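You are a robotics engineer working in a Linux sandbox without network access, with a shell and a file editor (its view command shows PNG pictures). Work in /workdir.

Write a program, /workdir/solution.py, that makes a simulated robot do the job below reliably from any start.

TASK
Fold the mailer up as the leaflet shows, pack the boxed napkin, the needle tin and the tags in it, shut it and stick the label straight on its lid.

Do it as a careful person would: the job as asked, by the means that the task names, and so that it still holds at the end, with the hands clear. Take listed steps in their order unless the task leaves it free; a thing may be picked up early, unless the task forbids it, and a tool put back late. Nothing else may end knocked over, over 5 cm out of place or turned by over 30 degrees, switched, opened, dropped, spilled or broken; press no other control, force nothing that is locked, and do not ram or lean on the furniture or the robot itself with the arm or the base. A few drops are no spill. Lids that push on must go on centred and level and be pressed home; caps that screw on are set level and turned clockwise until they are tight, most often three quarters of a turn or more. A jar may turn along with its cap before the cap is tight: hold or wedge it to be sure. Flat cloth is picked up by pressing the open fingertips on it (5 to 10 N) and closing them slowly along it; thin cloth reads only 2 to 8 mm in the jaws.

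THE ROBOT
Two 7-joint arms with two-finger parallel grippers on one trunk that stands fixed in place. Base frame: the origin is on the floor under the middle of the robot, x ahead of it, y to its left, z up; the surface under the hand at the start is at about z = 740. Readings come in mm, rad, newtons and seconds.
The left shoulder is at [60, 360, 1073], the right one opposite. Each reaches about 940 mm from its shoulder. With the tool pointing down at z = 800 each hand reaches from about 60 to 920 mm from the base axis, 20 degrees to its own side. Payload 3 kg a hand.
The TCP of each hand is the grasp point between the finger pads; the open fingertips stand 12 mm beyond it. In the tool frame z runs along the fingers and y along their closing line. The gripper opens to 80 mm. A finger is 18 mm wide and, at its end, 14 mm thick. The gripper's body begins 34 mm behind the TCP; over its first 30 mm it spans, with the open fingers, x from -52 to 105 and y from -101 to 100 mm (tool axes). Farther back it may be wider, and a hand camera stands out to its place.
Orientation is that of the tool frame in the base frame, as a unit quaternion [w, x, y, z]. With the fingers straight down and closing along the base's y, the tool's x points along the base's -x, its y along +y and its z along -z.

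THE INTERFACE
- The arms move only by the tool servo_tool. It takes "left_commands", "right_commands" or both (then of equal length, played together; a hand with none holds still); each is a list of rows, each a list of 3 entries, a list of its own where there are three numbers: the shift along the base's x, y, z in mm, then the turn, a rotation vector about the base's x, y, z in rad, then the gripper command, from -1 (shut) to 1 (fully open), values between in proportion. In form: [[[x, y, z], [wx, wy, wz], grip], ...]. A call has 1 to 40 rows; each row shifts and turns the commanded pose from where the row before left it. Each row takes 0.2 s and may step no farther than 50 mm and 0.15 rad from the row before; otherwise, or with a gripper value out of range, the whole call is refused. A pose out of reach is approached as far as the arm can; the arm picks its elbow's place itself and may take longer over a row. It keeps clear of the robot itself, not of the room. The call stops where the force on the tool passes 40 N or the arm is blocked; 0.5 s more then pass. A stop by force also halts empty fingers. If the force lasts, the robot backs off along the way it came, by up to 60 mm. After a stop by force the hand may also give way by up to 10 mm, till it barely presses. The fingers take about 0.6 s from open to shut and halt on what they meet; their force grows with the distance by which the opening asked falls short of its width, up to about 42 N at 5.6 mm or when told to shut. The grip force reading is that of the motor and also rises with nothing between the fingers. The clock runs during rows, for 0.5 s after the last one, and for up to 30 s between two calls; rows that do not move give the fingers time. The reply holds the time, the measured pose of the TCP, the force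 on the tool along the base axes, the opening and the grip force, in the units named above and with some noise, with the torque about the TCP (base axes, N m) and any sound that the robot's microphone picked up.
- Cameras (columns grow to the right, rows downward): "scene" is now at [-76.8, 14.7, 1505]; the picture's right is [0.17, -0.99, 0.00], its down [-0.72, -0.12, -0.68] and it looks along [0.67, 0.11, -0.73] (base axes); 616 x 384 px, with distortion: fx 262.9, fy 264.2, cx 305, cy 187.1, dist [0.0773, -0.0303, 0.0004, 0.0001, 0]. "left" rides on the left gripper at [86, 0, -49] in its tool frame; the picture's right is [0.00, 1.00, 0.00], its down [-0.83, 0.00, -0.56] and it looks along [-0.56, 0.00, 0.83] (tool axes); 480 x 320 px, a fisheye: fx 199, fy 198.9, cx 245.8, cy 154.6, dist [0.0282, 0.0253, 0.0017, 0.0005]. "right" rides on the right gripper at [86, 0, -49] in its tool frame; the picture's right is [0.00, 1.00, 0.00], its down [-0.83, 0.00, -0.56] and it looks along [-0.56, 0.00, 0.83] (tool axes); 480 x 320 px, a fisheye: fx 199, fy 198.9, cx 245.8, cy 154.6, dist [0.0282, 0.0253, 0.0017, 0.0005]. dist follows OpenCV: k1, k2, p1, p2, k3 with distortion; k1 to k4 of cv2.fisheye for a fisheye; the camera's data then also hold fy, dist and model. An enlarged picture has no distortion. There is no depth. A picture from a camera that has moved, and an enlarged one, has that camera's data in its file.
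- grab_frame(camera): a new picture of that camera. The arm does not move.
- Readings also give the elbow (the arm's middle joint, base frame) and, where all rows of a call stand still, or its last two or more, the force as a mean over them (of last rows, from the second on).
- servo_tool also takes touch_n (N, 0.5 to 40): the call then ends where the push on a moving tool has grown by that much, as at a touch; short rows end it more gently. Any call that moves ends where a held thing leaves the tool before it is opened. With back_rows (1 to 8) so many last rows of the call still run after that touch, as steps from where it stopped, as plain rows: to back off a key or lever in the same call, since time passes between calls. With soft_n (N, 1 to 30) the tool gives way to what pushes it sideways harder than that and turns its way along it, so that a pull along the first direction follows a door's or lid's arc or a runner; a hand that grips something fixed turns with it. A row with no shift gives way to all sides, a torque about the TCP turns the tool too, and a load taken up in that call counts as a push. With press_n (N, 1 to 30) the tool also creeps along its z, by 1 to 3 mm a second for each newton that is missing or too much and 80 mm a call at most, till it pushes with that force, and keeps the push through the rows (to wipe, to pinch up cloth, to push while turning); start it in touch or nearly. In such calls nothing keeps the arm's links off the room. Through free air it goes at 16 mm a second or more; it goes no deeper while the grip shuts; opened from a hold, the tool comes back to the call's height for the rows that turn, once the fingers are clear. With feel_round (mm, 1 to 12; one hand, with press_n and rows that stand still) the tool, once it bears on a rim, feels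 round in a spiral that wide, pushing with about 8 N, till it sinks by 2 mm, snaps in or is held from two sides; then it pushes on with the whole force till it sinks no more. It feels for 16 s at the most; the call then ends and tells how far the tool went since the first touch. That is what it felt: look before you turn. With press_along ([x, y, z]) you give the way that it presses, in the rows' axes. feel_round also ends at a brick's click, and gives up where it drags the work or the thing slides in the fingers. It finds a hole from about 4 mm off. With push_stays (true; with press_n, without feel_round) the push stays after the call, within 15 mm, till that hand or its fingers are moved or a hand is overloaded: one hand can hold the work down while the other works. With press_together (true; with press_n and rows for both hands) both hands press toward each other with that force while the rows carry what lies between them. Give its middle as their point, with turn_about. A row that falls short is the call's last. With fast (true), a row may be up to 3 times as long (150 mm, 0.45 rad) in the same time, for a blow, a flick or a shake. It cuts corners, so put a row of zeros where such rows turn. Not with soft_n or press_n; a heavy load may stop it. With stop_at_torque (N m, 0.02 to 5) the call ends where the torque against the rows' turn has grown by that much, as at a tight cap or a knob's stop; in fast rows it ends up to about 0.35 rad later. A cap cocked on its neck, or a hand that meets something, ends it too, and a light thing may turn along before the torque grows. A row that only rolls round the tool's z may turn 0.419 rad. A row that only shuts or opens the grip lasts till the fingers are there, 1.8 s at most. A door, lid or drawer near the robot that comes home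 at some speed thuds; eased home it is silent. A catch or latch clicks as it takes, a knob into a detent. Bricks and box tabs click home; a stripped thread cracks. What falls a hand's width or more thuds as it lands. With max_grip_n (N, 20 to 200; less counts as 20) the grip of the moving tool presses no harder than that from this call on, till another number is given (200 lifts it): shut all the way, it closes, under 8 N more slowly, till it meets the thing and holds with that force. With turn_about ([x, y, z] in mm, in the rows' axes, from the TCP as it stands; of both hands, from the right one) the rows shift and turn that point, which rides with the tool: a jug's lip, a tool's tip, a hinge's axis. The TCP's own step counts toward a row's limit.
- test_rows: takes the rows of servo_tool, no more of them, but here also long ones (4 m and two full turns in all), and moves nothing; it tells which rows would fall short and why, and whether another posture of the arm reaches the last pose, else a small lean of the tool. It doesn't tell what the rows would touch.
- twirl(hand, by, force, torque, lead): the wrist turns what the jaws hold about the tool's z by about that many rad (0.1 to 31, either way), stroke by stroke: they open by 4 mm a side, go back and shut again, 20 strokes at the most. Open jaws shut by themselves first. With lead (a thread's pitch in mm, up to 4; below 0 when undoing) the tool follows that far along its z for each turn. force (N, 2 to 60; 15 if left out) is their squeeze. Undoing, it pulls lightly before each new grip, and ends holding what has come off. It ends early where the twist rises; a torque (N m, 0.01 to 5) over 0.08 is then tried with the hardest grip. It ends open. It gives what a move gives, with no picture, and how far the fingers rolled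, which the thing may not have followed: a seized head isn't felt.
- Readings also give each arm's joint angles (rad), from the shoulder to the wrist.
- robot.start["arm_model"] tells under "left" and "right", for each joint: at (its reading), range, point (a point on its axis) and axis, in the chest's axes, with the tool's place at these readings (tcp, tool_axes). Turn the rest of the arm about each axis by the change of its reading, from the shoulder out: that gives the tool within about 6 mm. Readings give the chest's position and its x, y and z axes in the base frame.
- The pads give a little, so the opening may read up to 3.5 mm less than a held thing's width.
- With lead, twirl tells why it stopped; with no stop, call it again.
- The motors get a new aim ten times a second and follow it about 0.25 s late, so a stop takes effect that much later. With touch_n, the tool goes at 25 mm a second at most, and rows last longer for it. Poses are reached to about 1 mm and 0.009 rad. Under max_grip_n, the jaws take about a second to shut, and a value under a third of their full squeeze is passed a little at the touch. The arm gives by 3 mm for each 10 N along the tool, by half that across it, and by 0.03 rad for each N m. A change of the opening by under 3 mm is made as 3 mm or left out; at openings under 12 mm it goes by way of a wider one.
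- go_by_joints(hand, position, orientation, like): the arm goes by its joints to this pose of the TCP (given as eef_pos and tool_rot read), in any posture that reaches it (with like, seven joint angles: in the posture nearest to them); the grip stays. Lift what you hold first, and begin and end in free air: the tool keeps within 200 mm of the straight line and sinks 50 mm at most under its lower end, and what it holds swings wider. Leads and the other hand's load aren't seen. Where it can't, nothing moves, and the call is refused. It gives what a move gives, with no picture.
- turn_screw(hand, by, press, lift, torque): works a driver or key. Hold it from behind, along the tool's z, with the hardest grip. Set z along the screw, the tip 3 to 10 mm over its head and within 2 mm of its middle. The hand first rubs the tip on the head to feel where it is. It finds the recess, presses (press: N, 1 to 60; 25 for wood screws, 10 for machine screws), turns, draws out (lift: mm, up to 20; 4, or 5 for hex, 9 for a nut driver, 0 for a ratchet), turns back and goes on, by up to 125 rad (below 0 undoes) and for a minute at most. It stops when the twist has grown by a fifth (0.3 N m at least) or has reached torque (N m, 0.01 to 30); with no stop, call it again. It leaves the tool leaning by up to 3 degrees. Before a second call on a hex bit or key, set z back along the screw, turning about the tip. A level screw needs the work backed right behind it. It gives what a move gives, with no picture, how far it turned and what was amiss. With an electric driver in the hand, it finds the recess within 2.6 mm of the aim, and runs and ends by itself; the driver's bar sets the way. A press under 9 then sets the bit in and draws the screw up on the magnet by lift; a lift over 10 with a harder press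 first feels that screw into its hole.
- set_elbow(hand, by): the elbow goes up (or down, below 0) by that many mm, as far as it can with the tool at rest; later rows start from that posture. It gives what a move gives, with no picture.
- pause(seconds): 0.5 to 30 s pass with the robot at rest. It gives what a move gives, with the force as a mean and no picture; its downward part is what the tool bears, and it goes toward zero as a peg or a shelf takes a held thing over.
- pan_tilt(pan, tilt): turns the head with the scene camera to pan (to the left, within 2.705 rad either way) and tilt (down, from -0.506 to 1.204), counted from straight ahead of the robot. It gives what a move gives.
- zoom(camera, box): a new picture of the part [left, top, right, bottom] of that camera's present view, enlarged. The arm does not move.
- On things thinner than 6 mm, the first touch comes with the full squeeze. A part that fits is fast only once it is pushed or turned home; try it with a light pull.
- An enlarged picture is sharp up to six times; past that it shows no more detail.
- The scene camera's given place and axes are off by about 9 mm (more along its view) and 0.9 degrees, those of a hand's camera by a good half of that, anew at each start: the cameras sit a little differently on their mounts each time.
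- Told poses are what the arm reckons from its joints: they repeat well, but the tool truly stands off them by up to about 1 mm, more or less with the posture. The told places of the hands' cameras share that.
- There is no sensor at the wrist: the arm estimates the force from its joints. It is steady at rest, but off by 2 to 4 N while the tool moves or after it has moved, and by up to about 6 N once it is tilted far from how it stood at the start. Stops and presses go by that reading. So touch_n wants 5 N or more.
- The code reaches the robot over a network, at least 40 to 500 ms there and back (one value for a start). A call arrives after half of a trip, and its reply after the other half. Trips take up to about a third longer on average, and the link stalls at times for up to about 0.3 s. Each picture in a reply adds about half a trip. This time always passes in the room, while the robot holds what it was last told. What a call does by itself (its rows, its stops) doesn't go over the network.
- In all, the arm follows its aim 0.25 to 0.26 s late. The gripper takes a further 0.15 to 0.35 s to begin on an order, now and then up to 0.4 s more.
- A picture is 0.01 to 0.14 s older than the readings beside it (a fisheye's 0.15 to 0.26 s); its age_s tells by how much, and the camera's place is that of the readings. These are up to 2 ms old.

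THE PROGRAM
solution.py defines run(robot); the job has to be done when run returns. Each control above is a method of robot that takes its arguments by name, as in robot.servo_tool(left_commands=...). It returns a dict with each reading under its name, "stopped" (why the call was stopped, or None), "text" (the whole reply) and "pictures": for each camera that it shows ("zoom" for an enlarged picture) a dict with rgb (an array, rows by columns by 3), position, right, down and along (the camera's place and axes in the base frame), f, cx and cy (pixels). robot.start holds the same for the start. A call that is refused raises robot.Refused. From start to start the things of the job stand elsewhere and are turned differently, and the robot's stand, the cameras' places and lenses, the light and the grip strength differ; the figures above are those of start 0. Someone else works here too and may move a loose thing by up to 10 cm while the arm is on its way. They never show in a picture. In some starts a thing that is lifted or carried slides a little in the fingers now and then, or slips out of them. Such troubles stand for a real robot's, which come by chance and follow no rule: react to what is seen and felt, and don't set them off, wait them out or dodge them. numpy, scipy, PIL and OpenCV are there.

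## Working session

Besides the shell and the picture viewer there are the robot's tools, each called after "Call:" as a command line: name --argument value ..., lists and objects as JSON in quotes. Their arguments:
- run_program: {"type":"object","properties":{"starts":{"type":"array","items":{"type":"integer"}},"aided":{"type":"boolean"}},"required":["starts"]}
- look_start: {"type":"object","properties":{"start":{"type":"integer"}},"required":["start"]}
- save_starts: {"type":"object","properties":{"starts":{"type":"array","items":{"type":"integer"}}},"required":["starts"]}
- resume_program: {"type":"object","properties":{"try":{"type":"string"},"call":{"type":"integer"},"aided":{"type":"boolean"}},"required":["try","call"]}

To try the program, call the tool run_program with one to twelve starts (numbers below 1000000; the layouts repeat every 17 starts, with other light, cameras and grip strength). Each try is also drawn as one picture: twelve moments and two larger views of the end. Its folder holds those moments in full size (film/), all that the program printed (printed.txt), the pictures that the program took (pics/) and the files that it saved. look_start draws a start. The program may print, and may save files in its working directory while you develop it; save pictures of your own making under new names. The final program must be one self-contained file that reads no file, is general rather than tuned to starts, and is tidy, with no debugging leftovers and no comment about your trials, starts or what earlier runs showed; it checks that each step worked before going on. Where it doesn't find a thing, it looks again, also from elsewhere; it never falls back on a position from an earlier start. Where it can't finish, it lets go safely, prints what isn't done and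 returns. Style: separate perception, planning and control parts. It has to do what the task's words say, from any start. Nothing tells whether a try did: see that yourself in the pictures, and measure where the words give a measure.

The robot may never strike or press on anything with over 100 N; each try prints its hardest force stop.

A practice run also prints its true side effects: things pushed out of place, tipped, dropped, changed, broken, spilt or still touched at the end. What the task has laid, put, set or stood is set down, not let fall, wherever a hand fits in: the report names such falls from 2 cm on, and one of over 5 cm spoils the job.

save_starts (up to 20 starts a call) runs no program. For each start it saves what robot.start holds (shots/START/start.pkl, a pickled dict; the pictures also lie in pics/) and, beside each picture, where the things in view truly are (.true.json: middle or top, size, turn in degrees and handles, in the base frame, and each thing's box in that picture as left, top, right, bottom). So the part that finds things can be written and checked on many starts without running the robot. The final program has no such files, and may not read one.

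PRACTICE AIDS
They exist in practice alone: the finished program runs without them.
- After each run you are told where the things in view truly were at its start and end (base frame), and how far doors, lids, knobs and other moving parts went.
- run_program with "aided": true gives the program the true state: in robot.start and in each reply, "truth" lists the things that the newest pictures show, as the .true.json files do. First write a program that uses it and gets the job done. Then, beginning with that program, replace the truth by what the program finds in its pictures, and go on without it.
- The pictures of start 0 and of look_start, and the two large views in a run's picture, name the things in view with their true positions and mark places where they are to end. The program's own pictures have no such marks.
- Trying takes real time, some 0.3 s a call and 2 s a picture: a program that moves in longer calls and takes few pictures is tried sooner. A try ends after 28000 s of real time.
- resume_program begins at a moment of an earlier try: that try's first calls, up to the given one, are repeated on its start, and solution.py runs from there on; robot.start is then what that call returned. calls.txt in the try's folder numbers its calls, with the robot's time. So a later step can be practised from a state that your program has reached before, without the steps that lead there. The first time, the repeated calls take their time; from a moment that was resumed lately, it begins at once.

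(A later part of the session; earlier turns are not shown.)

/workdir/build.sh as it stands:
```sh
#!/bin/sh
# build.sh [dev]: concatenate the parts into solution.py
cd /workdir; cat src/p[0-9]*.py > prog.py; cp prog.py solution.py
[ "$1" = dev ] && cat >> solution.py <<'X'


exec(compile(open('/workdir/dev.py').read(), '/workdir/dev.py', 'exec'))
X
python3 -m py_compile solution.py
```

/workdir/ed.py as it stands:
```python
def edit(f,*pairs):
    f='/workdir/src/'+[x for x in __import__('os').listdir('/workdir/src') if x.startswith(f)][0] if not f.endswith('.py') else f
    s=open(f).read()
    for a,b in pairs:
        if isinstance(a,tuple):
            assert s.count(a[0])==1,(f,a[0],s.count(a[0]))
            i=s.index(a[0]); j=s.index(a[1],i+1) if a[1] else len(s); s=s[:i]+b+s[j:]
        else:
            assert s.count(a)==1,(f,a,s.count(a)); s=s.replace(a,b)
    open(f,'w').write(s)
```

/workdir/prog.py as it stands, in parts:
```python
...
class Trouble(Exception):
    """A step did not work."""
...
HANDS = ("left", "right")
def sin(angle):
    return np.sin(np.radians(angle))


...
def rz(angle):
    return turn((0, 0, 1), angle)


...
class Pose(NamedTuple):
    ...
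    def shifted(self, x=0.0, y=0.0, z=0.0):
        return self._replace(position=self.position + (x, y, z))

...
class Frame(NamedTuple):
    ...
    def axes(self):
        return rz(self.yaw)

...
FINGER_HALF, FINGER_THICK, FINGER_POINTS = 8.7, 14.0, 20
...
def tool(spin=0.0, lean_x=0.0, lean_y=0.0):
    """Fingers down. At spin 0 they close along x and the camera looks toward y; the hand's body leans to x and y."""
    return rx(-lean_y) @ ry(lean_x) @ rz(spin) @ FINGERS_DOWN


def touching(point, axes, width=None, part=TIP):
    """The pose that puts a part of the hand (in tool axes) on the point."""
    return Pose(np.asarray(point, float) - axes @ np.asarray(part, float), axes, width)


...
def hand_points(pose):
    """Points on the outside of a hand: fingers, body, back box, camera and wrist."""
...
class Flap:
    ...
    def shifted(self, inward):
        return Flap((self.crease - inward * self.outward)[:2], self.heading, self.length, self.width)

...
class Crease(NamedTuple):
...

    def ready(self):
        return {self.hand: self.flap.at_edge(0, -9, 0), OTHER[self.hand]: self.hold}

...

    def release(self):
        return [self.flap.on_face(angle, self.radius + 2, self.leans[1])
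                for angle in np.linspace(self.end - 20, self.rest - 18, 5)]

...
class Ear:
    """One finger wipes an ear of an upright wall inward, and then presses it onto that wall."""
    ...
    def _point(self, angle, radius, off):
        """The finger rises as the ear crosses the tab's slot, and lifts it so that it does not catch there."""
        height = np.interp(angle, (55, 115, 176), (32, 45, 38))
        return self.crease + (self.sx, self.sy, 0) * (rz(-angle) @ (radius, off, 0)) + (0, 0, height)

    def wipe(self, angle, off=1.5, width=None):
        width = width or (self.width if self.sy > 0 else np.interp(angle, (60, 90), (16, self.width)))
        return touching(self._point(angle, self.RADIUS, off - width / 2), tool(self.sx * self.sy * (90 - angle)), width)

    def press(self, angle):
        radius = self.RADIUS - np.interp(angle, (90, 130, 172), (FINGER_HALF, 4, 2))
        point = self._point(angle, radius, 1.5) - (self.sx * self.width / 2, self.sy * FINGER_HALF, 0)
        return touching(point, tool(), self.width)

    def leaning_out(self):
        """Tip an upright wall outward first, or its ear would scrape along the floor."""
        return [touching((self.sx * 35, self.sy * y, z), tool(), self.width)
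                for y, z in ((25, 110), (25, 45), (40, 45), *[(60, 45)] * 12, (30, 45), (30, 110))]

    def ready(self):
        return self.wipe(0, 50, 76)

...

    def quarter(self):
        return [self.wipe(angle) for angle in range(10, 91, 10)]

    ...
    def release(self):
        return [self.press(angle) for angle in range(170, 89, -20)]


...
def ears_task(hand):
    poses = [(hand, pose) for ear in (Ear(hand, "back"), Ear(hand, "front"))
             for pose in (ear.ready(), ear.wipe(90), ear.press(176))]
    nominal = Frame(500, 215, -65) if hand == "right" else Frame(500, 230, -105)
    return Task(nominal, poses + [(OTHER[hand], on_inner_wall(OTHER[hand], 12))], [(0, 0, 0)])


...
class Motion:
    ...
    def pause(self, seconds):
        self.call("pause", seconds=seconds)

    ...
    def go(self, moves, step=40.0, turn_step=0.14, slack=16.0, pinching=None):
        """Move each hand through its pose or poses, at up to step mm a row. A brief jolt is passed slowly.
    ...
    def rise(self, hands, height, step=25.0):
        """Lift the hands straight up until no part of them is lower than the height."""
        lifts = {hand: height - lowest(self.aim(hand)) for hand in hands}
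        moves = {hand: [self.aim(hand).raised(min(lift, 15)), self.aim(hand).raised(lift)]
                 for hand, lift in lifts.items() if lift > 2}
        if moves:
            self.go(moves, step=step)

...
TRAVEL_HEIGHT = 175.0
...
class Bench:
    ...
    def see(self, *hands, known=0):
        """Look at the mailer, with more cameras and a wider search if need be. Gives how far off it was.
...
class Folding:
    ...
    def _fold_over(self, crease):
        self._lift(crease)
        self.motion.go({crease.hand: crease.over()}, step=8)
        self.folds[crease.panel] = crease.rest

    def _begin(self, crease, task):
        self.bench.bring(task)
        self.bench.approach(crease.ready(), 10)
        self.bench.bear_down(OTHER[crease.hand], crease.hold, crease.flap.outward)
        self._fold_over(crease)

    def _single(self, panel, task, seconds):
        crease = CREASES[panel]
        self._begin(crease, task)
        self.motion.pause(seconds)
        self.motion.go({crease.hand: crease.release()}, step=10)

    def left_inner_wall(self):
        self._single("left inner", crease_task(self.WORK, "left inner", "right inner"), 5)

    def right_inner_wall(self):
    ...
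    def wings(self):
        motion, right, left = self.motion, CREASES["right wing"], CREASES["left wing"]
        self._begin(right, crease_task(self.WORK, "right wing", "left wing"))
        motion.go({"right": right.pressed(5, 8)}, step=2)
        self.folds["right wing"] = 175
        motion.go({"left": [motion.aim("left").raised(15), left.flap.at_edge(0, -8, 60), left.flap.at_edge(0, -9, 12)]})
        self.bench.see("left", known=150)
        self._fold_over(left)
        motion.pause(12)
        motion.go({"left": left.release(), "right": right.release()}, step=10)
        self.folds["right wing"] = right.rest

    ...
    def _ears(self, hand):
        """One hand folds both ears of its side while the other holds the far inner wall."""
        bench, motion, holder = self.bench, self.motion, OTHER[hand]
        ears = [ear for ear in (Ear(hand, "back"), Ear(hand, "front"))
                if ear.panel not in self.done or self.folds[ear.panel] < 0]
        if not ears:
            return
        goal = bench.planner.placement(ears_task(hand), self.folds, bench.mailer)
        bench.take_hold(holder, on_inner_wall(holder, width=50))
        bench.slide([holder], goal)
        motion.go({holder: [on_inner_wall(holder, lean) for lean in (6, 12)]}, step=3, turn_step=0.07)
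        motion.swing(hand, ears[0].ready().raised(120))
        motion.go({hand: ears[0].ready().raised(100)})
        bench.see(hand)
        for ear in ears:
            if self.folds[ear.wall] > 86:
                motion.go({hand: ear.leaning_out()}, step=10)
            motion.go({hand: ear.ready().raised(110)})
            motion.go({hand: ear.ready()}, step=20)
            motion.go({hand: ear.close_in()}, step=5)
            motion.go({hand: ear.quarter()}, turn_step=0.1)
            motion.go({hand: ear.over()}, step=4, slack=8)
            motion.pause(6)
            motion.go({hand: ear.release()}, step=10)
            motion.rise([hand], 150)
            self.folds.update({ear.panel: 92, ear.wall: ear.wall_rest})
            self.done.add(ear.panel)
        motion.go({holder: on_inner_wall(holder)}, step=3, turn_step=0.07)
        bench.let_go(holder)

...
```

```bash
cd /workdir && python3 - <<'E'
from ed import edit
edit('p4',(('    def wipe(self, angle, off=1.5','    def press(self, angle):'),'''    def wipe(self, angle, off=1.5, width=None, lead=0.0):
        """The outer finger's face off the ear by a distance, with the hand turned ahead of the ear by the lead."""
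        width = width or (self.width if self.sy > 0 else np.interp(angle, (60, 72), (16, self.width)))
        face = self._point(angle, self.RADIUS - min(lead, 8), off + FINGER_HALF * sin(lead))
        middle = face - (self.sx, self.sy, 0) * (rz(-angle - lead) @ (0, width / 2, 0))
        return touching(middle, tool(self.sx * self.sy * (90 - angle - lead)), width)

'''),(('    def leaning_out(self):','    def ready(self):\n        return self.wipe'),''),
(('    def quarter(self):','    def release(self):\n        return [self.press'),'''    def inward(self):
        """Past the tab's slot. The inner finger leans the front wall out, or its ear would dip into the slot."""
        if self.wall == "back":
            return [self.wipe(angle) for angle in range(10, 91, 10)]
        return [self.wipe(angle, lead=np.interp(angle, (60, 72, 118), (0, 46, 0)))
                for angle in (*range(10, 61, 10), 64, 68, *range(72, 113, 8))]

    def over(self):
        angles = range(90 if self.wall == "back" else 122, 180, 8)
        return [self.press(angle) for angle in angles] + [self.press(176).shifted(y=self.sy * 7)]

'''),('(ear.ready(), ear.wipe(90), ear.press(176))','(ear.ready(), ear.inward()[-1], ear.press(176))'))
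edit('p7',('''            if self.folds[ear.wall] > 86:
                motion.go({hand: ear.leaning_out()}, step=10)
''',''),('ear.quarter()}, turn_step=0.1)','ear.inward()}, turn_step=0.1)'),('step=4, slack=8)\n            motion.pause(6)','step=4, slack=4.5)\n            motion.pause(6)'),
('''    def _begin(self, crease, task):''','''    def _check_place(self, *hands):
        """A flap is not folded as far as it should be if the mailer has given way."""
        if self.bench.see(*hands, known=150) > 20:
            raise Trouble("the mailer has slid from under the hands")

    def _begin(self, crease, task):'''),
('''        self.motion.go({crease.hand: crease.release()}, step=10)

''','''        self.motion.go({crease.hand: crease.release()}, step=10)
        self.motion.rise(HANDS, TRAVEL_HEIGHT)
        self._check_place(*HANDS)

'''),
('''        self.bench.see("left", known=150)
        self._fold_over(left)''','''        self._check_place("left")
        self._fold_over(left)'''),
('''        bench.see("left", known=150)
        start =''','''        self._check_place("left")
        start ='''))
E
./build.sh dev; python3 - <<'E'
from prog import *
np.set_printoptions(precision=1,suppress=True)
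for h in HANDS:
  e=Ear(h,'front'); print(h)
  for p in e.inward()[4:]+e.over()[:2]:
    P=hand_points(p)[:16]; P=P[np.abs(P[:,2]-P[:,2].min())<1]
    inner=P[np.argsort(P[:,0]*e.sx)[:4]]
    print(p.position,'w%.0f'%p.width,'spin%.0f'%np.degrees(np.arctan2(-p.axes[1,1],-p.axes[0,1])),'min y',P[P[:,1].argmin()])
E
grep -h "_ears:1990" runs/109*/log.txt | grep -o "lag([^)]*)" | sort | uniq -c | sort -rn | tail -12
```

```text
left
[-100.6  -22.8   44. ] w16 spin40 min y [-111.7  -43.8   32. ]
[-95.4 -20.5  45.1] w16 spin30 min y [-109.9  -39.3   33.1]
[-88.5 -29.6  46. ] w21 spin11 min y [-111.  -43.   34.]
[-86.3 -33.5  46.8] w27 spin-9 min y [-60.6 -46.5  34.8]
[-85.7 -38.6  47.7] w32 spin-28 min y [-63.4 -60.6  35.7]
[-81.8 -36.6  49.4] w32 spin-28 min y [-59.5 -58.6  37.4]
[-77.6 -35.2  51.1] w32 spin-28 min y [-55.3 -57.3  39.1]
[-73.1 -34.6  52.9] w32 spin-28 min y [-50.8 -56.7  40.9]
[-68.6 -34.9  54.6] w32 spin-28 min y [-46.3 -56.9  42.6]
[-63.4 -34.   56.4] w32 spin-28 min y [-41.1 -56.   44.4]
[-55.9 -19.1  56.2] w32 spin-0 min y [-25.9 -28.1  44.2]
[-52.2 -20.4  55.3] w32 spin-0 min y [-22.2 -29.4  43.3]
right
[100.6 -22.8  44. ] w16 spin-40 min y [111.7 -43.8  32. ]
[ 95.4 -20.5  45.1] w16 spin-30 min y [109.9 -39.3  33.1]
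[ 88.5 -29.6  46. ] w21 spin-11 min y [111. -43.  34.]
[ 86.3 -33.5  46.8] w27 spin9 min y [ 60.6 -46.5  34.8]
[ 85.7 -38.6  47.7] w32 spin28 min y [ 63.4 -60.6  35.7]
[ 81.8 -36.6  49.4] w32 spin28 min y [ 59.5 -58.6  37.4]
[ 77.6 -35.2  51.1] w32 spin28 min y [ 55.3 -57.3  39.1]
[ 73.1 -34.6  52.9] w32 spin28 min y [ 50.8 -56.7  40.9]
[ 68.6 -34.9  54.6] w32 spin28 min y [ 46.3 -56.9  42.6]
[ 63.4 -34.   56.4] w32 spin28 min y [ 41.1 -56.   44.4]
[ 55.9 -19.1  56.2] w32 spin-0 min y [ 85.9 -28.1  44.2]
[ 52.2 -20.4  55.3] w32 spin-0 min y [ 82.2 -29.4  43.3]
      2 lag(0,1,1)
      1 lag(9,3,1)
      1 lag(9,2,2)
      1 lag(8,2,1)
      1 lag(5,0,0)
      1 lag(2,0,-1)
      1 lag(11,2,2)
      1 lag(1,1,0)
      1 lag(1,-1,1)
      1 lag(0,-1,1)
      1 lag(-1,1,0)
      1 lag(-1,0,0)
```

```bash
cd /workdir; cat cfg.json; python3 -c "import prog"; awk 'length>120' prog.py; python3 -m pyflakes prog.py 2>/dev/null; df -h /workdir | tail -1
```

```text
{}
/dev/vda        252G  5.4G   76G   7% /
```

Call:
run_program --starts '[51,52,53,54,55,58,59,60,62,63,64,67]' --aided true

```text
start 51: the program ran to its end; ended at 1717 s after 844 calls; force stops 0; side effects: none; picture: runs/110_start51/film.png
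truly, at the start (base frame, mm): mailer middle [513.0, 305.0, 741.0], turned -132.0 degrees; boxed napkin middle [731.0, -139.0, 754.0], turned 103.0 degrees; mailer inside top [516.0, 302.0, 743.0], turned -132.0 degrees; needle tin middle [819.0, -171.0, 754.0], turned 96.0 degrees; tags middle [801.0, -77.0, 754.0], turned 105.0 degrees; label middle [637.0, -156.0, 821.0], turned 101.0 degrees; label feeder middle [593.0, -165.0, 783.0], turned 101.0 degrees; mailer back wall middle [576.0, 248.0, 741.0], turned to -0.0 degrees (shut 90.0, open 0.0); mailer left back ear middle [647.0, 329.0, 741.0], turned to 0.0 degrees (shut 90.0, open 0.0); mailer left outer wall middle [594.0, 395.0, 741.0], turned to -0.0 degrees (shut 90.0, open 0.0); mailer lid middle [637.0, 193.0, 741.0], turned to -0.0 degrees (shut 90.0, open 0.0); mailer left lid wing middle [704.0, 268.0, 741.0], turned to 0.0 degrees (shut 90.0, open 0.0); order board middle [687.0, -147.0, 743.0], turned 101.0 degrees; mailer left wall top middle [618.0, 421.0, 741.0], turned to -0.0 degrees (shut 90.0, open 0.0); mailer right back ear middle [503.0, 169.0, 741.0], turned to 0.0 degrees (shut 90.0, open 0.0); mailer front wall middle [451.0, 360.0, 741.0], turned to 0.0 degrees (shut 90.0, open 0.0)
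truly, at the end (base frame, mm): mailer middle [543.0, 203.0, 741.0], turned -60.0 degrees; label middle [549.0, 184.0, 806.0], turned -62.0 degrees; label feeder middle [593.0, -165.0, 783.0], turned 101.0 degrees; mailer left wall top middle [500.0, 277.0, 807.0], turned to 83.0 degrees (shut 90.0, open 0.0); mailer left outer wall middle [498.0, 280.0, 774.0], turned to 89.6 degrees (shut 90.0, open 0.0); mailer left inner wall middle [502.0, 274.0, 776.0], turned to 96.3 degrees (shut 90.0, open 0.0); mailer left lid wing middle [507.0, 268.0, 781.0], turned to 97.9 degrees (shut 90.0, open 0.0); mailer left front ear middle [474.0, 262.0, 773.0], turned to 89.5 degrees (shut 90.0, open 0.0); order board middle [687.0, -147.0, 743.0], turned 101.0 degrees; mailer lid middle [543.0, 203.0, 804.0], turned to 91.5 degrees (shut 90.0, open 0.0)
truly, parts that move: mailer back wall turns from 90 (shut) to 0 (open) degrees: -0 at the start, -0.1 to 148.5 on the way, 91.2 at the end; mailer left back ear turns from 90 (shut) to 0 (open) degrees: 0 at the start, -28.6 to 152.6 on the way, 89.5 at the end; mailer left outer wall turns from 90 (shut) to 0 (open) degrees: -0 at the start, -1.8 to 90.5 on the way, 89.6 at the end; mailer lid turns from 90 (shut) to 0 (open) degrees: -0 at the start, -140 to 91.5 on the way, 91.5 at the end; mailer left lid wing turns from 90 (shut) to 0 (open) degrees: 0 at the start, 0 to 169.5 on the way, 97.9 at the end; mailer left wall top turns from 90 (shut) to 0 (open) degrees: -0 at the start, -0.4 to 85.6 on the way, 83 at the end; mailer right back ear turns from 90 (shut) to 0 (open) degrees: 0 at the start, -13.8 to 150.6 on the way, 89.5 at the end; mailer front wall turns from 90 (shut) to 0 (open) degrees: 0 at the start,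 0 to 152.3 on the way, 89.2 at the end
end r1966 F89.2 B91.2 L92 T88 lo90 lt83 li96 lfe90 lbe90 lw98 ro90 rt90 ri89 rfe90 rbe90 rw96  napkin(0,1,11)y-3.0 le tin(1,1,27)y0.0 tags(1,-1,43)y0.0 label(20,-5,66)y-2.0t3

start 52: the program ran to its end; ended at 1502 s after 836 calls; force stops 1, the hardest at 40 N; side effects: none; picture: runs/110_start52/film.png
truly, at the start (base frame, mm): mailer middle [528.0, 368.0, 741.0], turned -149.0 degrees; boxed napkin middle [515.0, -180.0, 754.0], turned -52.0 degrees; mailer inside top [530.0, 364.0, 743.0], turned -149.0 degrees; needle tin middle [422.0, -188.0, 754.0], turned -59.0 degrees; tags middle [478.0, -266.0, 754.0], turned -50.0 degrees; label middle [592.0, -124.0, 821.0], turned -54.0 degrees; mailer back wall middle [571.0, 295.0, 741.0], turned to -0.0 degrees (shut 90.0, open 0.0); label feeder middle [629.0, -98.0, 783.0], turned -54.0 degrees; mailer left back ear middle [663.0, 353.0, 741.0], turned to 0.0 degrees (shut 90.0, open 0.0); mailer lid middle [614.0, 225.0, 741.0], turned to -0.0 degrees (shut 90.0, open 0.0); mailer left lid wing middle [700.0, 278.0, 741.0], turned to 0.0 degrees (shut 90.0, open 0.0); mailer left outer wall middle [631.0, 430.0, 741.0], turned to -0.0 degrees (shut 90.0, open 0.0); mailer right back ear middle [479.0, 241.0, 741.0], turned to 0.0 degrees (shut 90.0, open 0.0); mailer right lid wing middle [528.0, 173.0, 741.0], turned to 0.0 degrees (shut 90.0, open 0.0); mailer left wall top middle [662.0, 449.0, 741.0], turned to -0.0 degrees (shut 90.0, open 0.0); mailer tuck flap middle [655.0, 158.0, 741.0], turned to -0.0 degrees (shut 90.0, open 0.0)
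truly, at the end (base frame, mm): mailer middle [488.0, 210.0, 741.0], turned -89.0 degrees; label middle [490.0, 192.0, 806.0], turned -89.0 degrees; mailer left wall top middle [486.0, 295.0, 807.0], turned to 77.8 degrees (shut 90.0, open 0.0); order board middle [551.0, -154.0, 743.0], turned -54.0 degrees; mailer left outer wall middle [486.0, 298.0, 774.0], turned to 89.7 degrees (shut 90.0, open 0.0); mailer left inner wall middle [486.0, 291.0, 776.0], turned to 101.5 degrees (shut 90.0, open 0.0); mailer left lid wing middle [488.0, 283.0, 781.0], turned to 97.8 degrees (shut 90.0, open 0.0); label feeder middle [629.0, -98.0, 783.0], turned -54.0 degrees; mailer lid middle [488.0, 210.0, 804.0], turned to 91.5 degrees (shut 90.0, open 0.0); mailer front wall middle [436.0, 209.0, 774.0], turned to 89.2 degrees (shut 90.0, open 0.0); mailer tuck flap middle [439.0, 209.0, 773.0], turned to 88.1 degrees (shut 90.0, open 0.0)
truly, parts that move: mailer back wall turns from 90 (shut) to 0 (open) degrees: -0 at the start, -0.3 to 148.2 on the way, 91.1 at the end; mailer left back ear turns from 90 (shut) to 0 (open) degrees: 0 at the start, -27.8 to 152.5 on the way, 89.5 at the end; mailer lid turns from 90 (shut) to 0 (open) degrees: -0 at the start, -140 to 91.5 on the way, 91.5 at the end; mailer left lid wing turns from 90 (shut) to 0 (open) degrees: 0 at the start, 0 to 169.9 on the way, 97.8 at the end; mailer left outer wall turns from 90 (shut) to 0 (open) degrees: -0 at the start, -3.2 to 90.5 on the way, 89.7 at the end; mailer right back ear turns from 90 (shut) to 0 (open) degrees: 0 at the start, -13.4 to 152.1 on the way, 89.5 at the end; mailer right lid wing turns from 90 (shut) to 0 (open) degrees: 0 at the start, 0 to 172 on the way, 94.7 at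 the end; mailer left wall top turns from 90 (shut) to 0 (open) degrees: -0 at the start, -0.3 to 80.4 on the way, 77.8 at the end
Trying to pack the boxed napkin: the boxed napkin is not in the fingers.
end r1758 F89.2 B91.1 L92 T88 lo90 lt78 li102 lfe90 lbe90 lw98 ro90 rt90 ri89 rfe90 rbe90 rw95  napkin(2,0,11)y0.0 le tin(0,2,27)y1.0 tags(1,-1,43)y0.0 label(17,-1,66)y0.0t3

start 53: the program ran to its end; ended at 1371 s after 793 calls; force stops 0; side effects: none; picture: runs/110_start53/film.png
truly, at the start (base frame, mm): mailer middle [549.0, 282.0, 741.0], turned -97.0 degrees; boxed napkin middle [702.0, -109.0, 754.0], turned 179.0 degrees; mailer inside top [553.0, 282.0, 743.0], turned -97.0 degrees; needle tin middle [754.0, -31.0, 754.0], turned 172.0 degrees; tags middle [658.0, -27.0, 754.0], turned -179.0 degrees; label middle [698.0, -204.0, 821.0], turned 177.0 degrees; label feeder middle [696.0, -250.0, 783.0], turned 177.0 degrees; order board middle [700.0, -154.0, 743.0], turned 177.0 degrees; mailer front wall middle [466.0, 292.0, 741.0], turned to 0.0 degrees (shut 90.0, open 0.0); mailer left outer wall middle [564.0, 403.0, 741.0], turned to -0.0 degrees (shut 90.0, open 0.0); mailer left front ear middle [480.0, 399.0, 741.0], turned to -0.0 degrees (shut 90.0, open 0.0); mailer left wall top middle [568.0, 438.0, 741.0], turned to -0.0 degrees (shut 90.0, open 0.0); mailer back wall middle [633.0, 272.0, 741.0], turned to -0.0 degrees (shut 90.0, open 0.0); mailer left back ear middle [644.0, 379.0, 741.0], turned to 0.0 degrees (shut 90.0, open 0.0); mailer left inner wall middle [572.0, 473.0, 741.0], turned to -0.0 degrees (shut 90.0, open 0.0); mailer right front ear middle [455.0, 185.0, 741.0], turned to -0.0 degrees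 (shut 90.0, open 0.0)
truly, at the end (base frame, mm): mailer middle [531.0, 206.0, 741.0], turned -88.0 degrees; label middle [532.0, 191.0, 806.0], turned -87.0 degrees; label feeder middle [696.0, -250.0, 783.0], turned 177.0 degrees; mailer left wall top middle [528.0, 292.0, 806.0], turned to 91.2 degrees (shut 90.0, open 0.0); mailer left outer wall middle [528.0, 295.0, 774.0], turned to 89.6 degrees (shut 90.0, open 0.0); mailer left inner wall middle [528.0, 288.0, 775.0], turned to 88.1 degrees (shut 90.0, open 0.0); mailer left lid wing middle [530.0, 281.0, 781.0], turned to 95.5 degrees (shut 90.0, open 0.0); order board middle [700.0, -154.0, 743.0], turned 177.0 degrees; mailer lid middle [531.0, 206.0, 804.0], turned to 91.5 degrees (shut 90.0, open 0.0); mailer front wall middle [479.0, 205.0, 774.0], turned to 89.2 degrees (shut 90.0, open 0.0); mailer tuck flap middle [482.0, 205.0, 773.0], turned to 88.1 degrees (shut 90.0, open 0.0)
truly, parts that move: mailer front wall turns from 90 (shut) to 0 (open) degrees: 0 at the start, 0 to 154.1 on the way, 89.2 at the end; mailer left outer wall turns from 90 (shut) to 0 (open) degrees: -0 at the start, -3.9 to 90.5 on the way, 89.6 at the end; mailer left front ear turns from 90 (shut) to 0 (open) degrees: -0 at the start, -52.6 to 164.2 on the way, 89.4 at the end; mailer left wall top turns from 90 (shut) to 0 (open) degrees: -0 at the start, -0.6 to 94.4 on the way, 91.2 at the end; mailer back wall turns from 90 (shut) to 0 (open) degrees: -0 at the start, -0.1 to 153.9 on the way, 91.2 at the end; mailer left back ear turns from 90 (shut) to 0 (open) degrees: 0 at the start, -50.4 to 149.5 on the way, 89.5 at the end; mailer left inner wall turns from 90 (shut) to 0 (open) degrees: -0 at the start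, -28.1 to 154.4 on the way, 88.1 at the end; mailer right front ear turns from 90 (shut) to 0 (open) degrees: -0 at the start, -52.6 to 167.3 on the way, 89.7 at the end
end r1635 F89.2 B91.2 L92 T88 lo90 lt91 li88 lfe89 lbe90 lw96 ro90 rt90 ri89 rfe90 rbe90 rw97  napkin(1,6,11)y0.0 le tin(5,4,27)y1.0 tags(4,2,43)y0.0 label(18,5,66)y1.0t3

start 54: the program ran to its end; ended at 1482 s after 857 calls; force stops 0; side effects: none; picture: runs/110_start54/film.png
truly, at the start (base frame, mm): mailer middle [654.0, 202.0, 741.0], turned -67.0 degrees; boxed napkin middle [703.0, -327.0, 754.0], turned 69.0 degrees; mailer inside top [658.0, 203.0, 743.0], turned -67.0 degrees; needle tin middle [758.0, -403.0, 754.0], turned 62.0 degrees; tags middle [796.0, -314.0, 754.0], turned 71.0 degrees; label middle [616.0, -290.0, 821.0], turned 67.0 degrees; label feeder middle [574.0, -272.0, 783.0], turned 67.0 degrees; mailer right outer wall middle [702.0, 91.0, 741.0], turned to -0.0 degrees (shut 90.0, open 0.0); mailer right wall top middle [716.0, 58.0, 741.0], turned to -0.0 degrees (shut 90.0, open 0.0); mailer right front ear middle [621.0, 71.0, 741.0], turned to -0.0 degrees (shut 90.0, open 0.0); mailer right back ear middle [773.0, 135.0, 741.0], turned to 0.0 degrees (shut 90.0, open 0.0); mailer right inner wall middle [730.0, 25.0, 741.0], turned to -0.0 degrees (shut 90.0, open 0.0); mailer front wall middle [577.0, 169.0, 741.0], turned to 0.0 degrees (shut 90.0, open 0.0); mailer back wall middle [732.0, 235.0, 741.0], turned to -0.0 degrees (shut 90.0, open 0.0); order board middle [662.0, -309.0, 743.0], turned 67.0 degrees; mailer right lid wing middle [847.0, 174.0, 741.0], turned to 0.0 degrees (shut 90.0, open 0.0)
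truly, at the end (base frame, mm): mailer middle [544.0, 200.0, 741.0], turned -69.0 degrees; label middle [549.0, 181.0, 806.0], turned -71.0 degrees; label feeder middle [574.0, -272.0, 783.0], turned 67.0 degrees; order board middle [662.0, -309.0, 743.0], turned 67.0 degrees; mailer left wall top middle [513.0, 279.0, 807.0], turned to 88.7 degrees (shut 90.0, open 0.0); mailer left outer wall middle [512.0, 283.0, 774.0], turned to 89.6 degrees (shut 90.0, open 0.0); mailer left inner wall middle [515.0, 276.0, 775.0], turned to 90.7 degrees (shut 90.0, open 0.0); mailer left lid wing middle [519.0, 270.0, 781.0], turned to 95.5 degrees (shut 90.0, open 0.0); mailer lid middle [544.0, 200.0, 804.0], turned to 91.5 degrees (shut 90.0, open 0.0)
truly, parts that move: mailer right outer wall turns from 90 (shut) to 0 (open) degrees: -0 at the start, -0.4 to 90.5 on the way, 89.7 at the end; mailer right wall top turns from 90 (shut) to 0 (open) degrees: -0 at the start, -0.4 to 83.1 on the way, 80.1 at the end; mailer right front ear turns from 90 (shut) to 0 (open) degrees: -0 at the start, -46.6 to 153.3 on the way, 89.5 at the end; mailer right back ear turns from 90 (shut) to 0 (open) degrees: 0 at the start, -15 to 151.3 on the way, 89.5 at the end; mailer right inner wall turns from 90 (shut) to 0 (open) degrees: -0 at the start, -26 to 154.6 on the way, 99.1 at the end; mailer front wall turns from 90 (shut) to 0 (open) degrees: 0 at the start, 0 to 152.4 on the way, 89.2 at the end; mailer back wall turns from 90 (shut) to 0 (open) degrees: -0 at the start, -0.1 to 148.9 on the way, 91.2 at the end; mailer right lid wing turns from 90 (shut) to 0 (open) degrees: 0 at the start, 0 to 172 on the way, 95.2 at the end
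Trying to pack the needle tin: the needle tin is not in the fingers.
Trying to pack the needle tin: a swing was stopped: stopped (right hand): the held thing left the tool; the commanded pose is now the measured one.
end r1764 F89.2 B91.2 L92 T88 lo90 lt89 li91 lfe89 lbe90 lw96 ro90 rt80 ri99 rfe90 rbe90 rw95  napkin(4,0,11)y0.0 le tin(3,1,27)y-1.0 tags(2,-3,43)y-1.0 label(21,-4,66)y-2.0t3

start 55: the program ran to its end; ended at 1445 s after 792 calls; force stops 1, the hardest at 40 N; side effects: none; picture: runs/110_start55/film.png
truly, at the start (base frame, mm): mailer middle [470.0, 223.0, 741.0], turned -41.0 degrees; boxed napkin middle [598.0, -157.0, 754.0], turned 114.0 degrees; mailer inside top [473.0, 226.0, 743.0], turned -41.0 degrees; needle tin middle [690.0, -171.0, 754.0], turned 107.0 degrees; tags middle [654.0, -82.0, 754.0], turned 116.0 degrees; label middle [509.0, -193.0, 821.0], turned 112.0 degrees; label feeder middle [467.0, -210.0, 783.0], turned 112.0 degrees; mailer back wall middle [525.0, 287.0, 741.0], turned to -0.0 degrees (shut 90.0, open 0.0); order board middle [556.0, -174.0, 743.0], turned 112.0 degrees; mailer left back ear middle [442.0, 356.0, 741.0], turned to 0.0 degrees (shut 90.0, open 0.0); mailer right back ear middle [606.0, 216.0, 741.0], turned to 0.0 degrees (shut 90.0, open 0.0); mailer lid middle [578.0, 349.0, 741.0], turned to -0.0 degrees (shut 90.0, open 0.0); mailer left outer wall middle [378.0, 302.0, 741.0], turned to -0.0 degrees (shut 90.0, open 0.0); mailer front wall middle [416.0, 159.0, 741.0], turned to 0.0 degrees (shut 90.0, open 0.0); mailer right outer wall middle [562.0, 144.0, 741.0], turned to -0.0 degrees (shut 90.0, open 0.0); mailer left lid wing middle [501.0, 415.0,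 741.0], turned to 0.0 degrees (shut 90.0, open 0.0)
truly, at the end (base frame, mm): mailer middle [471.0, 197.0, 741.0], turned -88.0 degrees; label middle [473.0, 180.0, 806.0], turned -88.0 degrees; label feeder middle [467.0, -210.0, 783.0], turned 112.0 degrees; order board middle [556.0, -174.0, 743.0], turned 112.0 degrees; mailer left wall top middle [469.0, 282.0, 807.0], turned to 82.0 degrees (shut 90.0, open 0.0); mailer left outer wall middle [469.0, 285.0, 774.0], turned to 89.6 degrees (shut 90.0, open 0.0); mailer left inner wall middle [469.0, 278.0, 776.0], turned to 97.3 degrees (shut 90.0, open 0.0); mailer left lid wing middle [471.0, 272.0, 780.0], turned to 94.5 degrees (shut 90.0, open 0.0); mailer lid middle [472.0, 197.0, 804.0], turned to 91.5 degrees (shut 90.0, open 0.0); teal stitched napkin middle [686.0, 752.0, 741.0], its own corners [[818.0, 631.0, 741.0], [809.0, 875.0, 742.0], [562.0, 868.0, 741.0], [571.0, 625.0, 743.0]], 100% lying open; mailer front wall middle [420.0, 195.0, 774.0], turned to 89.2 degrees (shut 90.0, open 0.0); mailer tuck flap middle [423.0, 196.0, 773.0], turned to 88.1 degrees (shut 90.0, open 0.0)
truly, parts that move: mailer back wall turns from 90 (shut) to 0 (open) degrees: -0 at the start, -0.1 to 156.3 on the way, 91.2 at the end; mailer left back ear turns from 90 (shut) to 0 (open) degrees: 0 at the start, -58.7 to 155.2 on the way, 89.5 at the end; mailer right back ear turns from 90 (shut) to 0 (open) degrees: 0 at the start, -32.4 to 168.4 on the way, 89.9 at the end; mailer lid turns from 90 (shut) to 0 (open) degrees: -0 at the start, -140 to 91.5 on the way, 91.5 at the end; mailer left outer wall turns from 90 (shut) to 0 (open) degrees: -0 at the start, -4.1 to 90.5 on the way, 89.6 at the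 end; mailer front wall turns from 90 (shut) to 0 (open) degrees: 0 at the start, 0 to 157.3 on the way, 89.2 at the end; mailer right outer wall turns from 90 (shut) to 0 (open) degrees: -0 at the start, -1.7 to 90.5 on the way, 89.6 at the end; mailer left lid wing turns from 90 (shut) to 0 (open) degrees: 0 at the start, 0 to 169.4 on the way, 94.5 at the end
end r1798 F89.2 B91.2 L92 T88 lo90 lt82 li97 lfe90 lbe90 lw94 ro90 rt89 ri91 rfe90 rbe90 rw96  napkin(-4,0,11)y0.0 le tin(0,2,27)y0.0 tags(1,0,43)y0.0 label(19,-1,66)y0.0t3

start 58: the program ran to its end; ended at 1551 s after 820 calls; force stops 0; side effects: none; picture: runs/110_start58/film.png
truly, at the start (base frame, mm): mailer middle [623.0, 246.0, 741.0], turned -88.0 degrees; boxed napkin middle [746.0, -246.0, 754.0], turned -22.0 degrees; mailer inside top [627.0, 246.0, 743.0], turned -88.0 degrees; needle tin middle [669.0, -300.0, 754.0], turned -29.0 degrees; tags middle [757.0, -339.0, 754.0], turned -20.0 degrees; label middle [784.0, -159.0, 821.0], turned -24.0 degrees; mailer right front ear middle [545.0, 135.0, 741.0], turned to -0.0 degrees (shut 90.0, open 0.0); mailer front wall middle [539.0, 242.0, 741.0], turned to 0.0 degrees (shut 90.0, open 0.0); mailer right outer wall middle [628.0, 125.0, 741.0], turned to -0.0 degrees (shut 90.0, open 0.0); mailer right wall top middle [629.0, 89.0, 741.0], turned to -0.0 degrees (shut 90.0, open 0.0); mailer right inner wall middle [631.0, 54.0, 741.0], turned to -0.0 degrees (shut 90.0, open 0.0); mailer right back ear middle [710.0, 141.0, 741.0], turned to 0.0 degrees (shut 90.0, open 0.0); mailer back wall middle [707.0, 249.0, 741.0], turned to -0.0 degrees (shut 90.0, open 0.0); mailer left front ear middle [536.0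, 350.0, 741.0], turned to -0.0 degrees (shut 90.0, open 0.0); mailer left outer wall middle [618.0, 366.0, 741.0], turned to -0.0 degrees (shut 90.0, open 0.0); order board middle [764.0, -205.0, 743.0], turned -24.0 degrees
truly, at the end (base frame, mm): mailer middle [531.0, 208.0, 741.0], turned -89.0 degrees; label middle [530.0, 188.0, 806.0], turned -89.0 degrees; mailer left wall top middle [529.0, 293.0, 807.0], turned to 77.5 degrees (shut 90.0, open 0.0); mailer left outer wall middle [529.0, 296.0, 774.0], turned to 89.7 degrees (shut 90.0, open 0.0); mailer left inner wall middle [530.0, 289.0, 776.0], turned to 101.7 degrees (shut 90.0, open 0.0); mailer left lid wing middle [531.0, 283.0, 781.0], turned to 95.6 degrees (shut 90.0, open 0.0); mailer lid middle [531.0, 208.0, 804.0], turned to 91.5 degrees (shut 90.0, open 0.0); mailer front wall middle [479.0, 207.0, 774.0], turned to 89.2 degrees (shut 90.0, open 0.0); mailer tuck flap middle [482.0, 207.0, 773.0], turned to 88.1 degrees (shut 90.0, open 0.0)
truly, parts that move: mailer right front ear turns from 90 (shut) to 0 (open) degrees: -0 at the start, -56.5 to 160.8 on the way, 89.5 at the end; mailer front wall turns from 90 (shut) to 0 (open) degrees: 0 at the start, -0.9 to 155.1 on the way, 89.2 at the end; mailer right outer wall turns from 90 (shut) to 0 (open) degrees: -0 at the start, -1.2 to 90.5 on the way, 89.6 at the end; mailer right wall top turns from 90 (shut) to 0 (open) degrees: -0 at the start, -0.2 to 92.4 on the way, 89.1 at the end; mailer right inner wall turns from 90 (shut) to 0 (open) degrees: -0 at the start, -28.8 to 154.5 on the way, 90.3 at the end; mailer right back ear turns from 90 (shut) to 0 (open) degrees: 0 at the start, -14.4 to 154.2 on the way, 89.5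 at the end; mailer back wall turns from 90 (shut) to 0 (open) degrees: -0 at the start, -0.3 to 148.7 on the way, 91.1 at the end; mailer left front ear turns from 90 (shut) to 0 (open) degrees: -0 at the start, -56.5 to 157.8 on the way, 89.5 at the end
Trying to crease the left inner wall: the blank did not follow the hands.
end r1748 F89.2 B91.1 L92 T88 lo90 lt78 li102 lfe90 lbe90 lw96 ro90 rt89 ri90 rfe90 rbe90 rw97  napkin(2,1,11)y0.0 le tin(0,1,27)y0.0 tags(2,1,43)y0.0 label(22,-1,66)y0.0t3

start 59: the program ran to its end; ended at 1680 s after 869 calls; force stops 1, the hardest at 40 N; side effects: none; picture: runs/110_start59/film.png
truly, at the start (base frame, mm): mailer middle [631.0, 234.0, 741.0], turned -37.0 degrees; boxed napkin middle [682.0, -138.0, 754.0], turned 99.0 degrees; mailer inside top [633.0, 238.0, 743.0], turned -37.0 degrees; needle tin middle [768.0, -176.0, 754.0], turned 92.0 degrees; tags middle [756.0, -81.0, 754.0], turned 101.0 degrees; label middle [588.0, -150.0, 821.0], turned 97.0 degrees; mailer left front ear middle [495.0, 234.0, 741.0], turned to -0.0 degrees (shut 90.0, open 0.0); mailer left wall top middle [506.0, 330.0, 741.0], turned to -0.0 degrees (shut 90.0, open 0.0); mailer left outer wall middle [535.0, 308.0, 741.0], turned to -0.0 degrees (shut 90.0, open 0.0); mailer left inner wall middle [479.0, 351.0, 741.0], turned to -0.0 degrees (shut 90.0, open 0.0); mailer front wall middle [580.0, 168.0, 741.0], turned to 0.0 degrees (shut 90.0, open 0.0); mailer left back ear middle [596.0, 365.0, 741.0], turned to 0.0 degrees (shut 90.0, open 0.0); label feeder middle [543.0, -155.0, 783.0], turned 97.0 degrees; mailer back wall middle [682.0, 301.0, 741.0], turned to -0.0 degrees (shut 90.0, open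 0.0); mailer left lid wing middle [652.0, 428.0, 741.0], turned to 0.0 degrees (shut 90.0, open 0.0); mailer right front ear middle [666.0, 104.0, 741.0], turned to -0.0 degrees (shut 90.0, open 0.0)
truly, at the end (base frame, mm): mailer middle [541.0, 200.0, 741.0], turned -69.0 degrees; label middle [547.0, 180.0, 806.0], turned -69.0 degrees; label feeder middle [543.0, -155.0, 783.0], turned 97.0 degrees; mailer left wall top middle [511.0, 280.0, 807.0], turned to 80.1 degrees (shut 90.0, open 0.0); mailer left outer wall middle [509.0, 283.0, 774.0], turned to 89.7 degrees (shut 90.0, open 0.0); mailer left inner wall middle [512.0, 276.0, 776.0], turned to 99.2 degrees (shut 90.0, open 0.0); mailer left lid wing middle [516.0, 271.0, 781.0], turned to 96.0 degrees (shut 90.0, open 0.0); order board middle [638.0, -143.0, 743.0], turned 97.0 degrees; mailer lid middle [541.0, 200.0, 804.0], turned to 91.5 degrees (shut 90.0, open 0.0)
truly, parts that move: mailer left front ear turns from 90 (shut) to 0 (open) degrees: -0 at the start, -48.7 to 153 on the way, 89.5 at the end; mailer left wall top turns from 90 (shut) to 0 (open) degrees: -0 at the start, -0.6 to 82.8 on the way, 80.1 at the end; mailer left outer wall turns from 90 (shut) to 0 (open) degrees: -0 at the start, -1.4 to 90.5 on the way, 89.7 at the end; mailer left inner wall turns from 90 (shut) to 0 (open) degrees: -0 at the start, -26.5 to 154.4 on the way, 99.2 at the end; mailer front wall turns from 90 (shut) to 0 (open) degrees: 0 at the start, -0.1 to 153 on the way, 89.2 at the end; mailer left back ear turns from 90 (shut) to 0 (open) degrees: 0 at the start, -28.8 to 151.6 on the way, 89.5 at the end; mailer back wall turns from 90 (shut) to 0 (open) degrees: -0 at the start, -0.1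 to 148.5 on the way, 91.2 at the end; mailer left lid wing turns from 90 (shut) to 0 (open) degrees: 0 at the start, 0 to 169.6 on the way, 96 at the end
Trying to crease the left inner wall: the blank did not follow the hands.
end r1986 F89.2 B91.2 L92 T88 lo90 lt80 li99 lfe90 lbe90 lw96 ro90 rt90 ri90 rfe90 rbe90 rw97  napkin(0,4,11)y0.0 le tin(3,6,27)y1.0 tags(5,2,43)y0.0 label(24,1,66)y0.0t3

start 60: the program ran to its end; ended at 1446 s after 857 calls; force stops 0; side effects: none; picture: runs/110_start60/film.png
truly, at the start (base frame, mm): mailer middle [663.0, 215.0, 741.0], turned -65.0 degrees; boxed napkin middle [817.0, -197.0, 754.0], turned 78.0 degrees; mailer inside top [667.0, 217.0, 743.0], turned -65.0 degrees; needle tin middle [884.0, -262.0, 754.0], turned 71.0 degrees; tags middle [906.0, -169.0, 754.0], turned 80.0 degrees; label middle [724.0, -174.0, 821.0], turned 76.0 degrees; label feeder middle [680.0, -164.0, 783.0], turned 76.0 degrees; mailer left front ear middle [543.0, 277.0, 741.0], turned to -0.0 degrees (shut 90.0, open 0.0); mailer front wall middle [588.0, 180.0, 741.0], turned to 0.0 degrees (shut 90.0, open 0.0); mailer left outer wall middle [612.0, 325.0, 741.0], turned to -0.0 degrees (shut 90.0, open 0.0); mailer left wall top middle [596.0, 357.0, 741.0], turned to -0.0 degrees (shut 90.0, open 0.0); mailer right front ear middle [635.0, 83.0, 741.0], turned to -0.0 degrees (shut 90.0, open 0.0); mailer left inner wall middle [581.0, 389.0, 741.0], turned to -0.0 degrees (shut 90.0, open 0.0); order board middle [774.0, -186.0, 743.0], turned 76.0 degrees; mailer left back ear middle [692.0, 348.0, 741.0], turned to 0.0 degrees (shut 90.0, open 0.0); mailer back wall middle [740.0, 251.0, 741.0],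 turned to -0.0 degrees (shut 90.0, open 0.0)
truly, at the end (base frame, mm): mailer middle [568.0, 199.0, 741.0], turned -60.0 degrees; label middle [576.0, 182.0, 806.0], turned -61.0 degrees; mailer left wall top middle [526.0, 273.0, 807.0], turned to 84.8 degrees (shut 90.0, open 0.0); label feeder middle [680.0, -164.0, 783.0], turned 77.0 degrees; mailer left outer wall middle [524.0, 276.0, 774.0], turned to 89.6 degrees (shut 90.0, open 0.0); mailer left inner wall middle [528.0, 270.0, 775.0], turned to 94.5 degrees (shut 90.0, open 0.0); mailer left lid wing middle [532.0, 265.0, 780.0], turned to 94.9 degrees (shut 90.0, open 0.0); mailer left front ear middle [500.0, 259.0, 773.0], turned to 89.5 degrees (shut 90.0, open 0.0)
truly, parts that move: mailer left front ear turns from 90 (shut) to 0 (open) degrees: -0 at the start, -48 to 157.4 on the way, 89.5 at the end; mailer front wall turns from 90 (shut) to 0 (open) degrees: 0 at the start, -0.4 to 152.8 on the way, 89.2 at the end; mailer left outer wall turns from 90 (shut) to 0 (open) degrees: -0 at the start, -1.1 to 90.4 on the way, 89.6 at the end; mailer left wall top turns from 90 (shut) to 0 (open) degrees: -0 at the start, -0.3 to 88.3 on the way, 84.8 at the end; mailer right front ear turns from 90 (shut) to 0 (open) degrees: -0 at the start, -48 to 158.7 on the way, 89.5 at the end; mailer left inner wall turns from 90 (shut) to 0 (open) degrees: -0 at the start, -25.5 to 154.4 on the way, 94.5 at the end; mailer left back ear turns from 90 (shut) to 0 (open) degrees: 0 at the start, -29.7 to 150.6 on the way, 89.5 at the end; mailer back wall turns from 90 (shut) to 0 (open) degrees: -0 at the start, -0.2 to 148.7 on the way, 91.2 at the end
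end r1803 F89.2 B91.2 L92 T88 lo90 lt85 li94 lfe90 lbe90 lw95 ro90 rt89 ri91 rfe90 rbe90 rw97  napkin(1,6,11)y0.0 le tin(2,6,27)y0.0 tags(2,4,43)y1.0 label(23,1,66)y-1.0t3

start 62: the program ran to its end; ended at 1429 s after 821 calls; force stops 0; side effects: none; picture: runs/110_start62/film.png
truly, at the start (base frame, mm): mailer middle [543.0, 85.0, 741.0], turned -59.0 degrees; boxed napkin middle [559.0, -288.0, 754.0], turned -88.0 degrees; mailer inside top [546.0, 87.0, 743.0], turned -59.0 degrees; needle tin middle [479.0, -240.0, 754.0], turned -95.0 degrees; tags middle [479.0, -336.0, 754.0], turned -86.0 degrees; label middle [654.0, -288.0, 821.0], turned -90.0 degrees; mailer back wall middle [615.0, 128.0, 741.0], turned to -0.0 degrees (shut 90.0, open 0.0); order board middle [604.0, -288.0, 743.0], turned -90.0 degrees; label feeder middle [700.0, -289.0, 783.0], turned -90.0 degrees; mailer front wall middle [471.0, 42.0, 741.0], turned to 0.0 degrees (shut 90.0, open 0.0); mailer left back ear middle [558.0, 220.0, 741.0], turned to 0.0 degrees (shut 90.0, open 0.0); mailer left outer wall middle [481.0, 189.0, 741.0], turned to -0.0 degrees (shut 90.0, open 0.0); mailer right back ear middle [669.0, 35.0, 741.0], turned to 0.0 degrees (shut 90.0, open 0.0); mailer right outer wall middle [605.0, -19.0, 741.0], turned to -0.0 degrees (shut 90.0, open 0.0); mailer lid middle [686.0, 171.0, 741.0], turned to -0.0 degrees (shut 90.0, open 0.0); mailer left front ear middle [417.0, 135.0, 741.0], turned to -0.0 degrees (shut 90.0, open 0.0)
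truly, at the end (base frame, mm): mailer middle [527.0, 213.0, 741.0], turned -89.0 degrees; label middle [529.0, 193.0, 806.0], turned -89.0 degrees; order board middle [604.0, -288.0, 743.0], turned -90.0 degrees; mailer left wall top middle [525.0, 298.0, 807.0], turned to 80.2 degrees (shut 90.0, open 0.0); label feeder middle [700.0, -288.0, 783.0], turned -90.0 degrees; mailer left outer wall middle [525.0, 301.0, 774.0], turned to 89.7 degrees (shut 90.0, open 0.0); mailer left inner wall middle [525.0, 294.0, 776.0], turned to 99.1 degrees (shut 90.0, open 0.0); mailer left lid wing middle [527.0, 287.0, 781.0], turned to 95.7 degrees (shut 90.0, open 0.0); mailer lid middle [527.0, 213.0, 804.0], turned to 91.5 degrees (shut 90.0, open 0.0); mailer front wall middle [475.0, 212.0, 774.0], turned to 89.2 degrees (shut 90.0, open 0.0); mailer tuck flap middle [478.0, 212.0, 773.0], turned to 88.1 degrees (shut 90.0, open 0.0)
truly, parts that move: mailer back wall turns from 90 (shut) to 0 (open) degrees: -0 at the start, -0.1 to 149.9 on the way, 91.2 at the end; mailer front wall turns from 90 (shut) to 0 (open) degrees: 0 at the start, 0 to 154.9 on the way, 89.2 at the end; mailer left back ear turns from 90 (shut) to 0 (open) degrees: 0 at the start, -35.1 to 149.7 on the way, 89.5 at the end; mailer left outer wall turns from 90 (shut) to 0 (open) degrees: -0 at the start, -2.5 to 90.5 on the way, 89.7 at the end; mailer right back ear turns from 90 (shut) to 0 (open) degrees: 0 at the start, -17.9 to 155 on the way, 89.5 at the end; mailer right outer wall turns from 90 (shut) to 0 (open) degrees: -0 at the start, -1.1 to 90.5 on the way, 89.7 at the end; mailer lid turns from 90 (shut) to 0 (open) degrees: -0 at the start, -140 to 91.5 on the way, 91.5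 at the end; mailer left front ear turns from 90 (shut) to 0 (open) degrees: -0 at the start, -55.2 to 163 on the way, 89.5 at the end
Trying to pack the tags: the tags does not show in the box.
end r1765 F89.2 B91.2 L92 T88 lo90 lt80 li99 lfe90 lbe90 lw96 ro90 rt80 ri100 rfe90 rbe90 rw98  napkin(1,0,11)y1.0 le tin(1,2,27)y0.0 tags(-1,0,43)y0.0 label(22,2,66)y0.0t3

start 63: the program ran to its end; ended at 1336 s after 766 calls; force stops 1, the hardest at 40 N; side effects: none; picture: runs/110_start63/film.png
truly, at the start (base frame, mm): mailer middle [501.0, 173.0, 741.0], turned -141.0 degrees; boxed napkin middle [624.0, -205.0, 754.0], turned 180.0 degrees; mailer inside top [504.0, 170.0, 743.0], turned -141.0 degrees; needle tin middle [675.0, -127.0, 754.0], turned 173.0 degrees; tags middle [579.0, -123.0, 754.0], turned -178.0 degrees; label middle [621.0, -300.0, 821.0], turned 178.0 degrees; label feeder middle [619.0, -346.0, 783.0], turned 178.0 degrees; mailer left outer wall middle [595.0, 250.0, 741.0], turned to -0.0 degrees (shut 90.0, open 0.0); mailer left back ear middle [637.0, 178.0, 741.0], turned to 0.0 degrees (shut 90.0, open 0.0); mailer back wall middle [555.0, 108.0, 741.0], turned to -0.0 degrees (shut 90.0, open 0.0); mailer left wall top middle [623.0, 273.0, 741.0], turned to -0.0 degrees (shut 90.0, open 0.0); mailer left front ear middle [532.0, 305.0, 741.0], turned to -0.0 degrees (shut 90.0, open 0.0); mailer front wall middle [448.0, 238.0, 741.0], turned to 0.0 degrees (shut 90.0, open 0.0); order board middle [622.0, -250.0, 743.0], turned 178.0 degrees; mailer left inner wall middle [650.0, 295.0, 741.0], turned to -0.0 degrees (shut 90.0, open 0.0); mailer left lid wing middle [685.0, 109.0, 741.0], turned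 to 0.0 degrees (shut 90.0, open 0.0)
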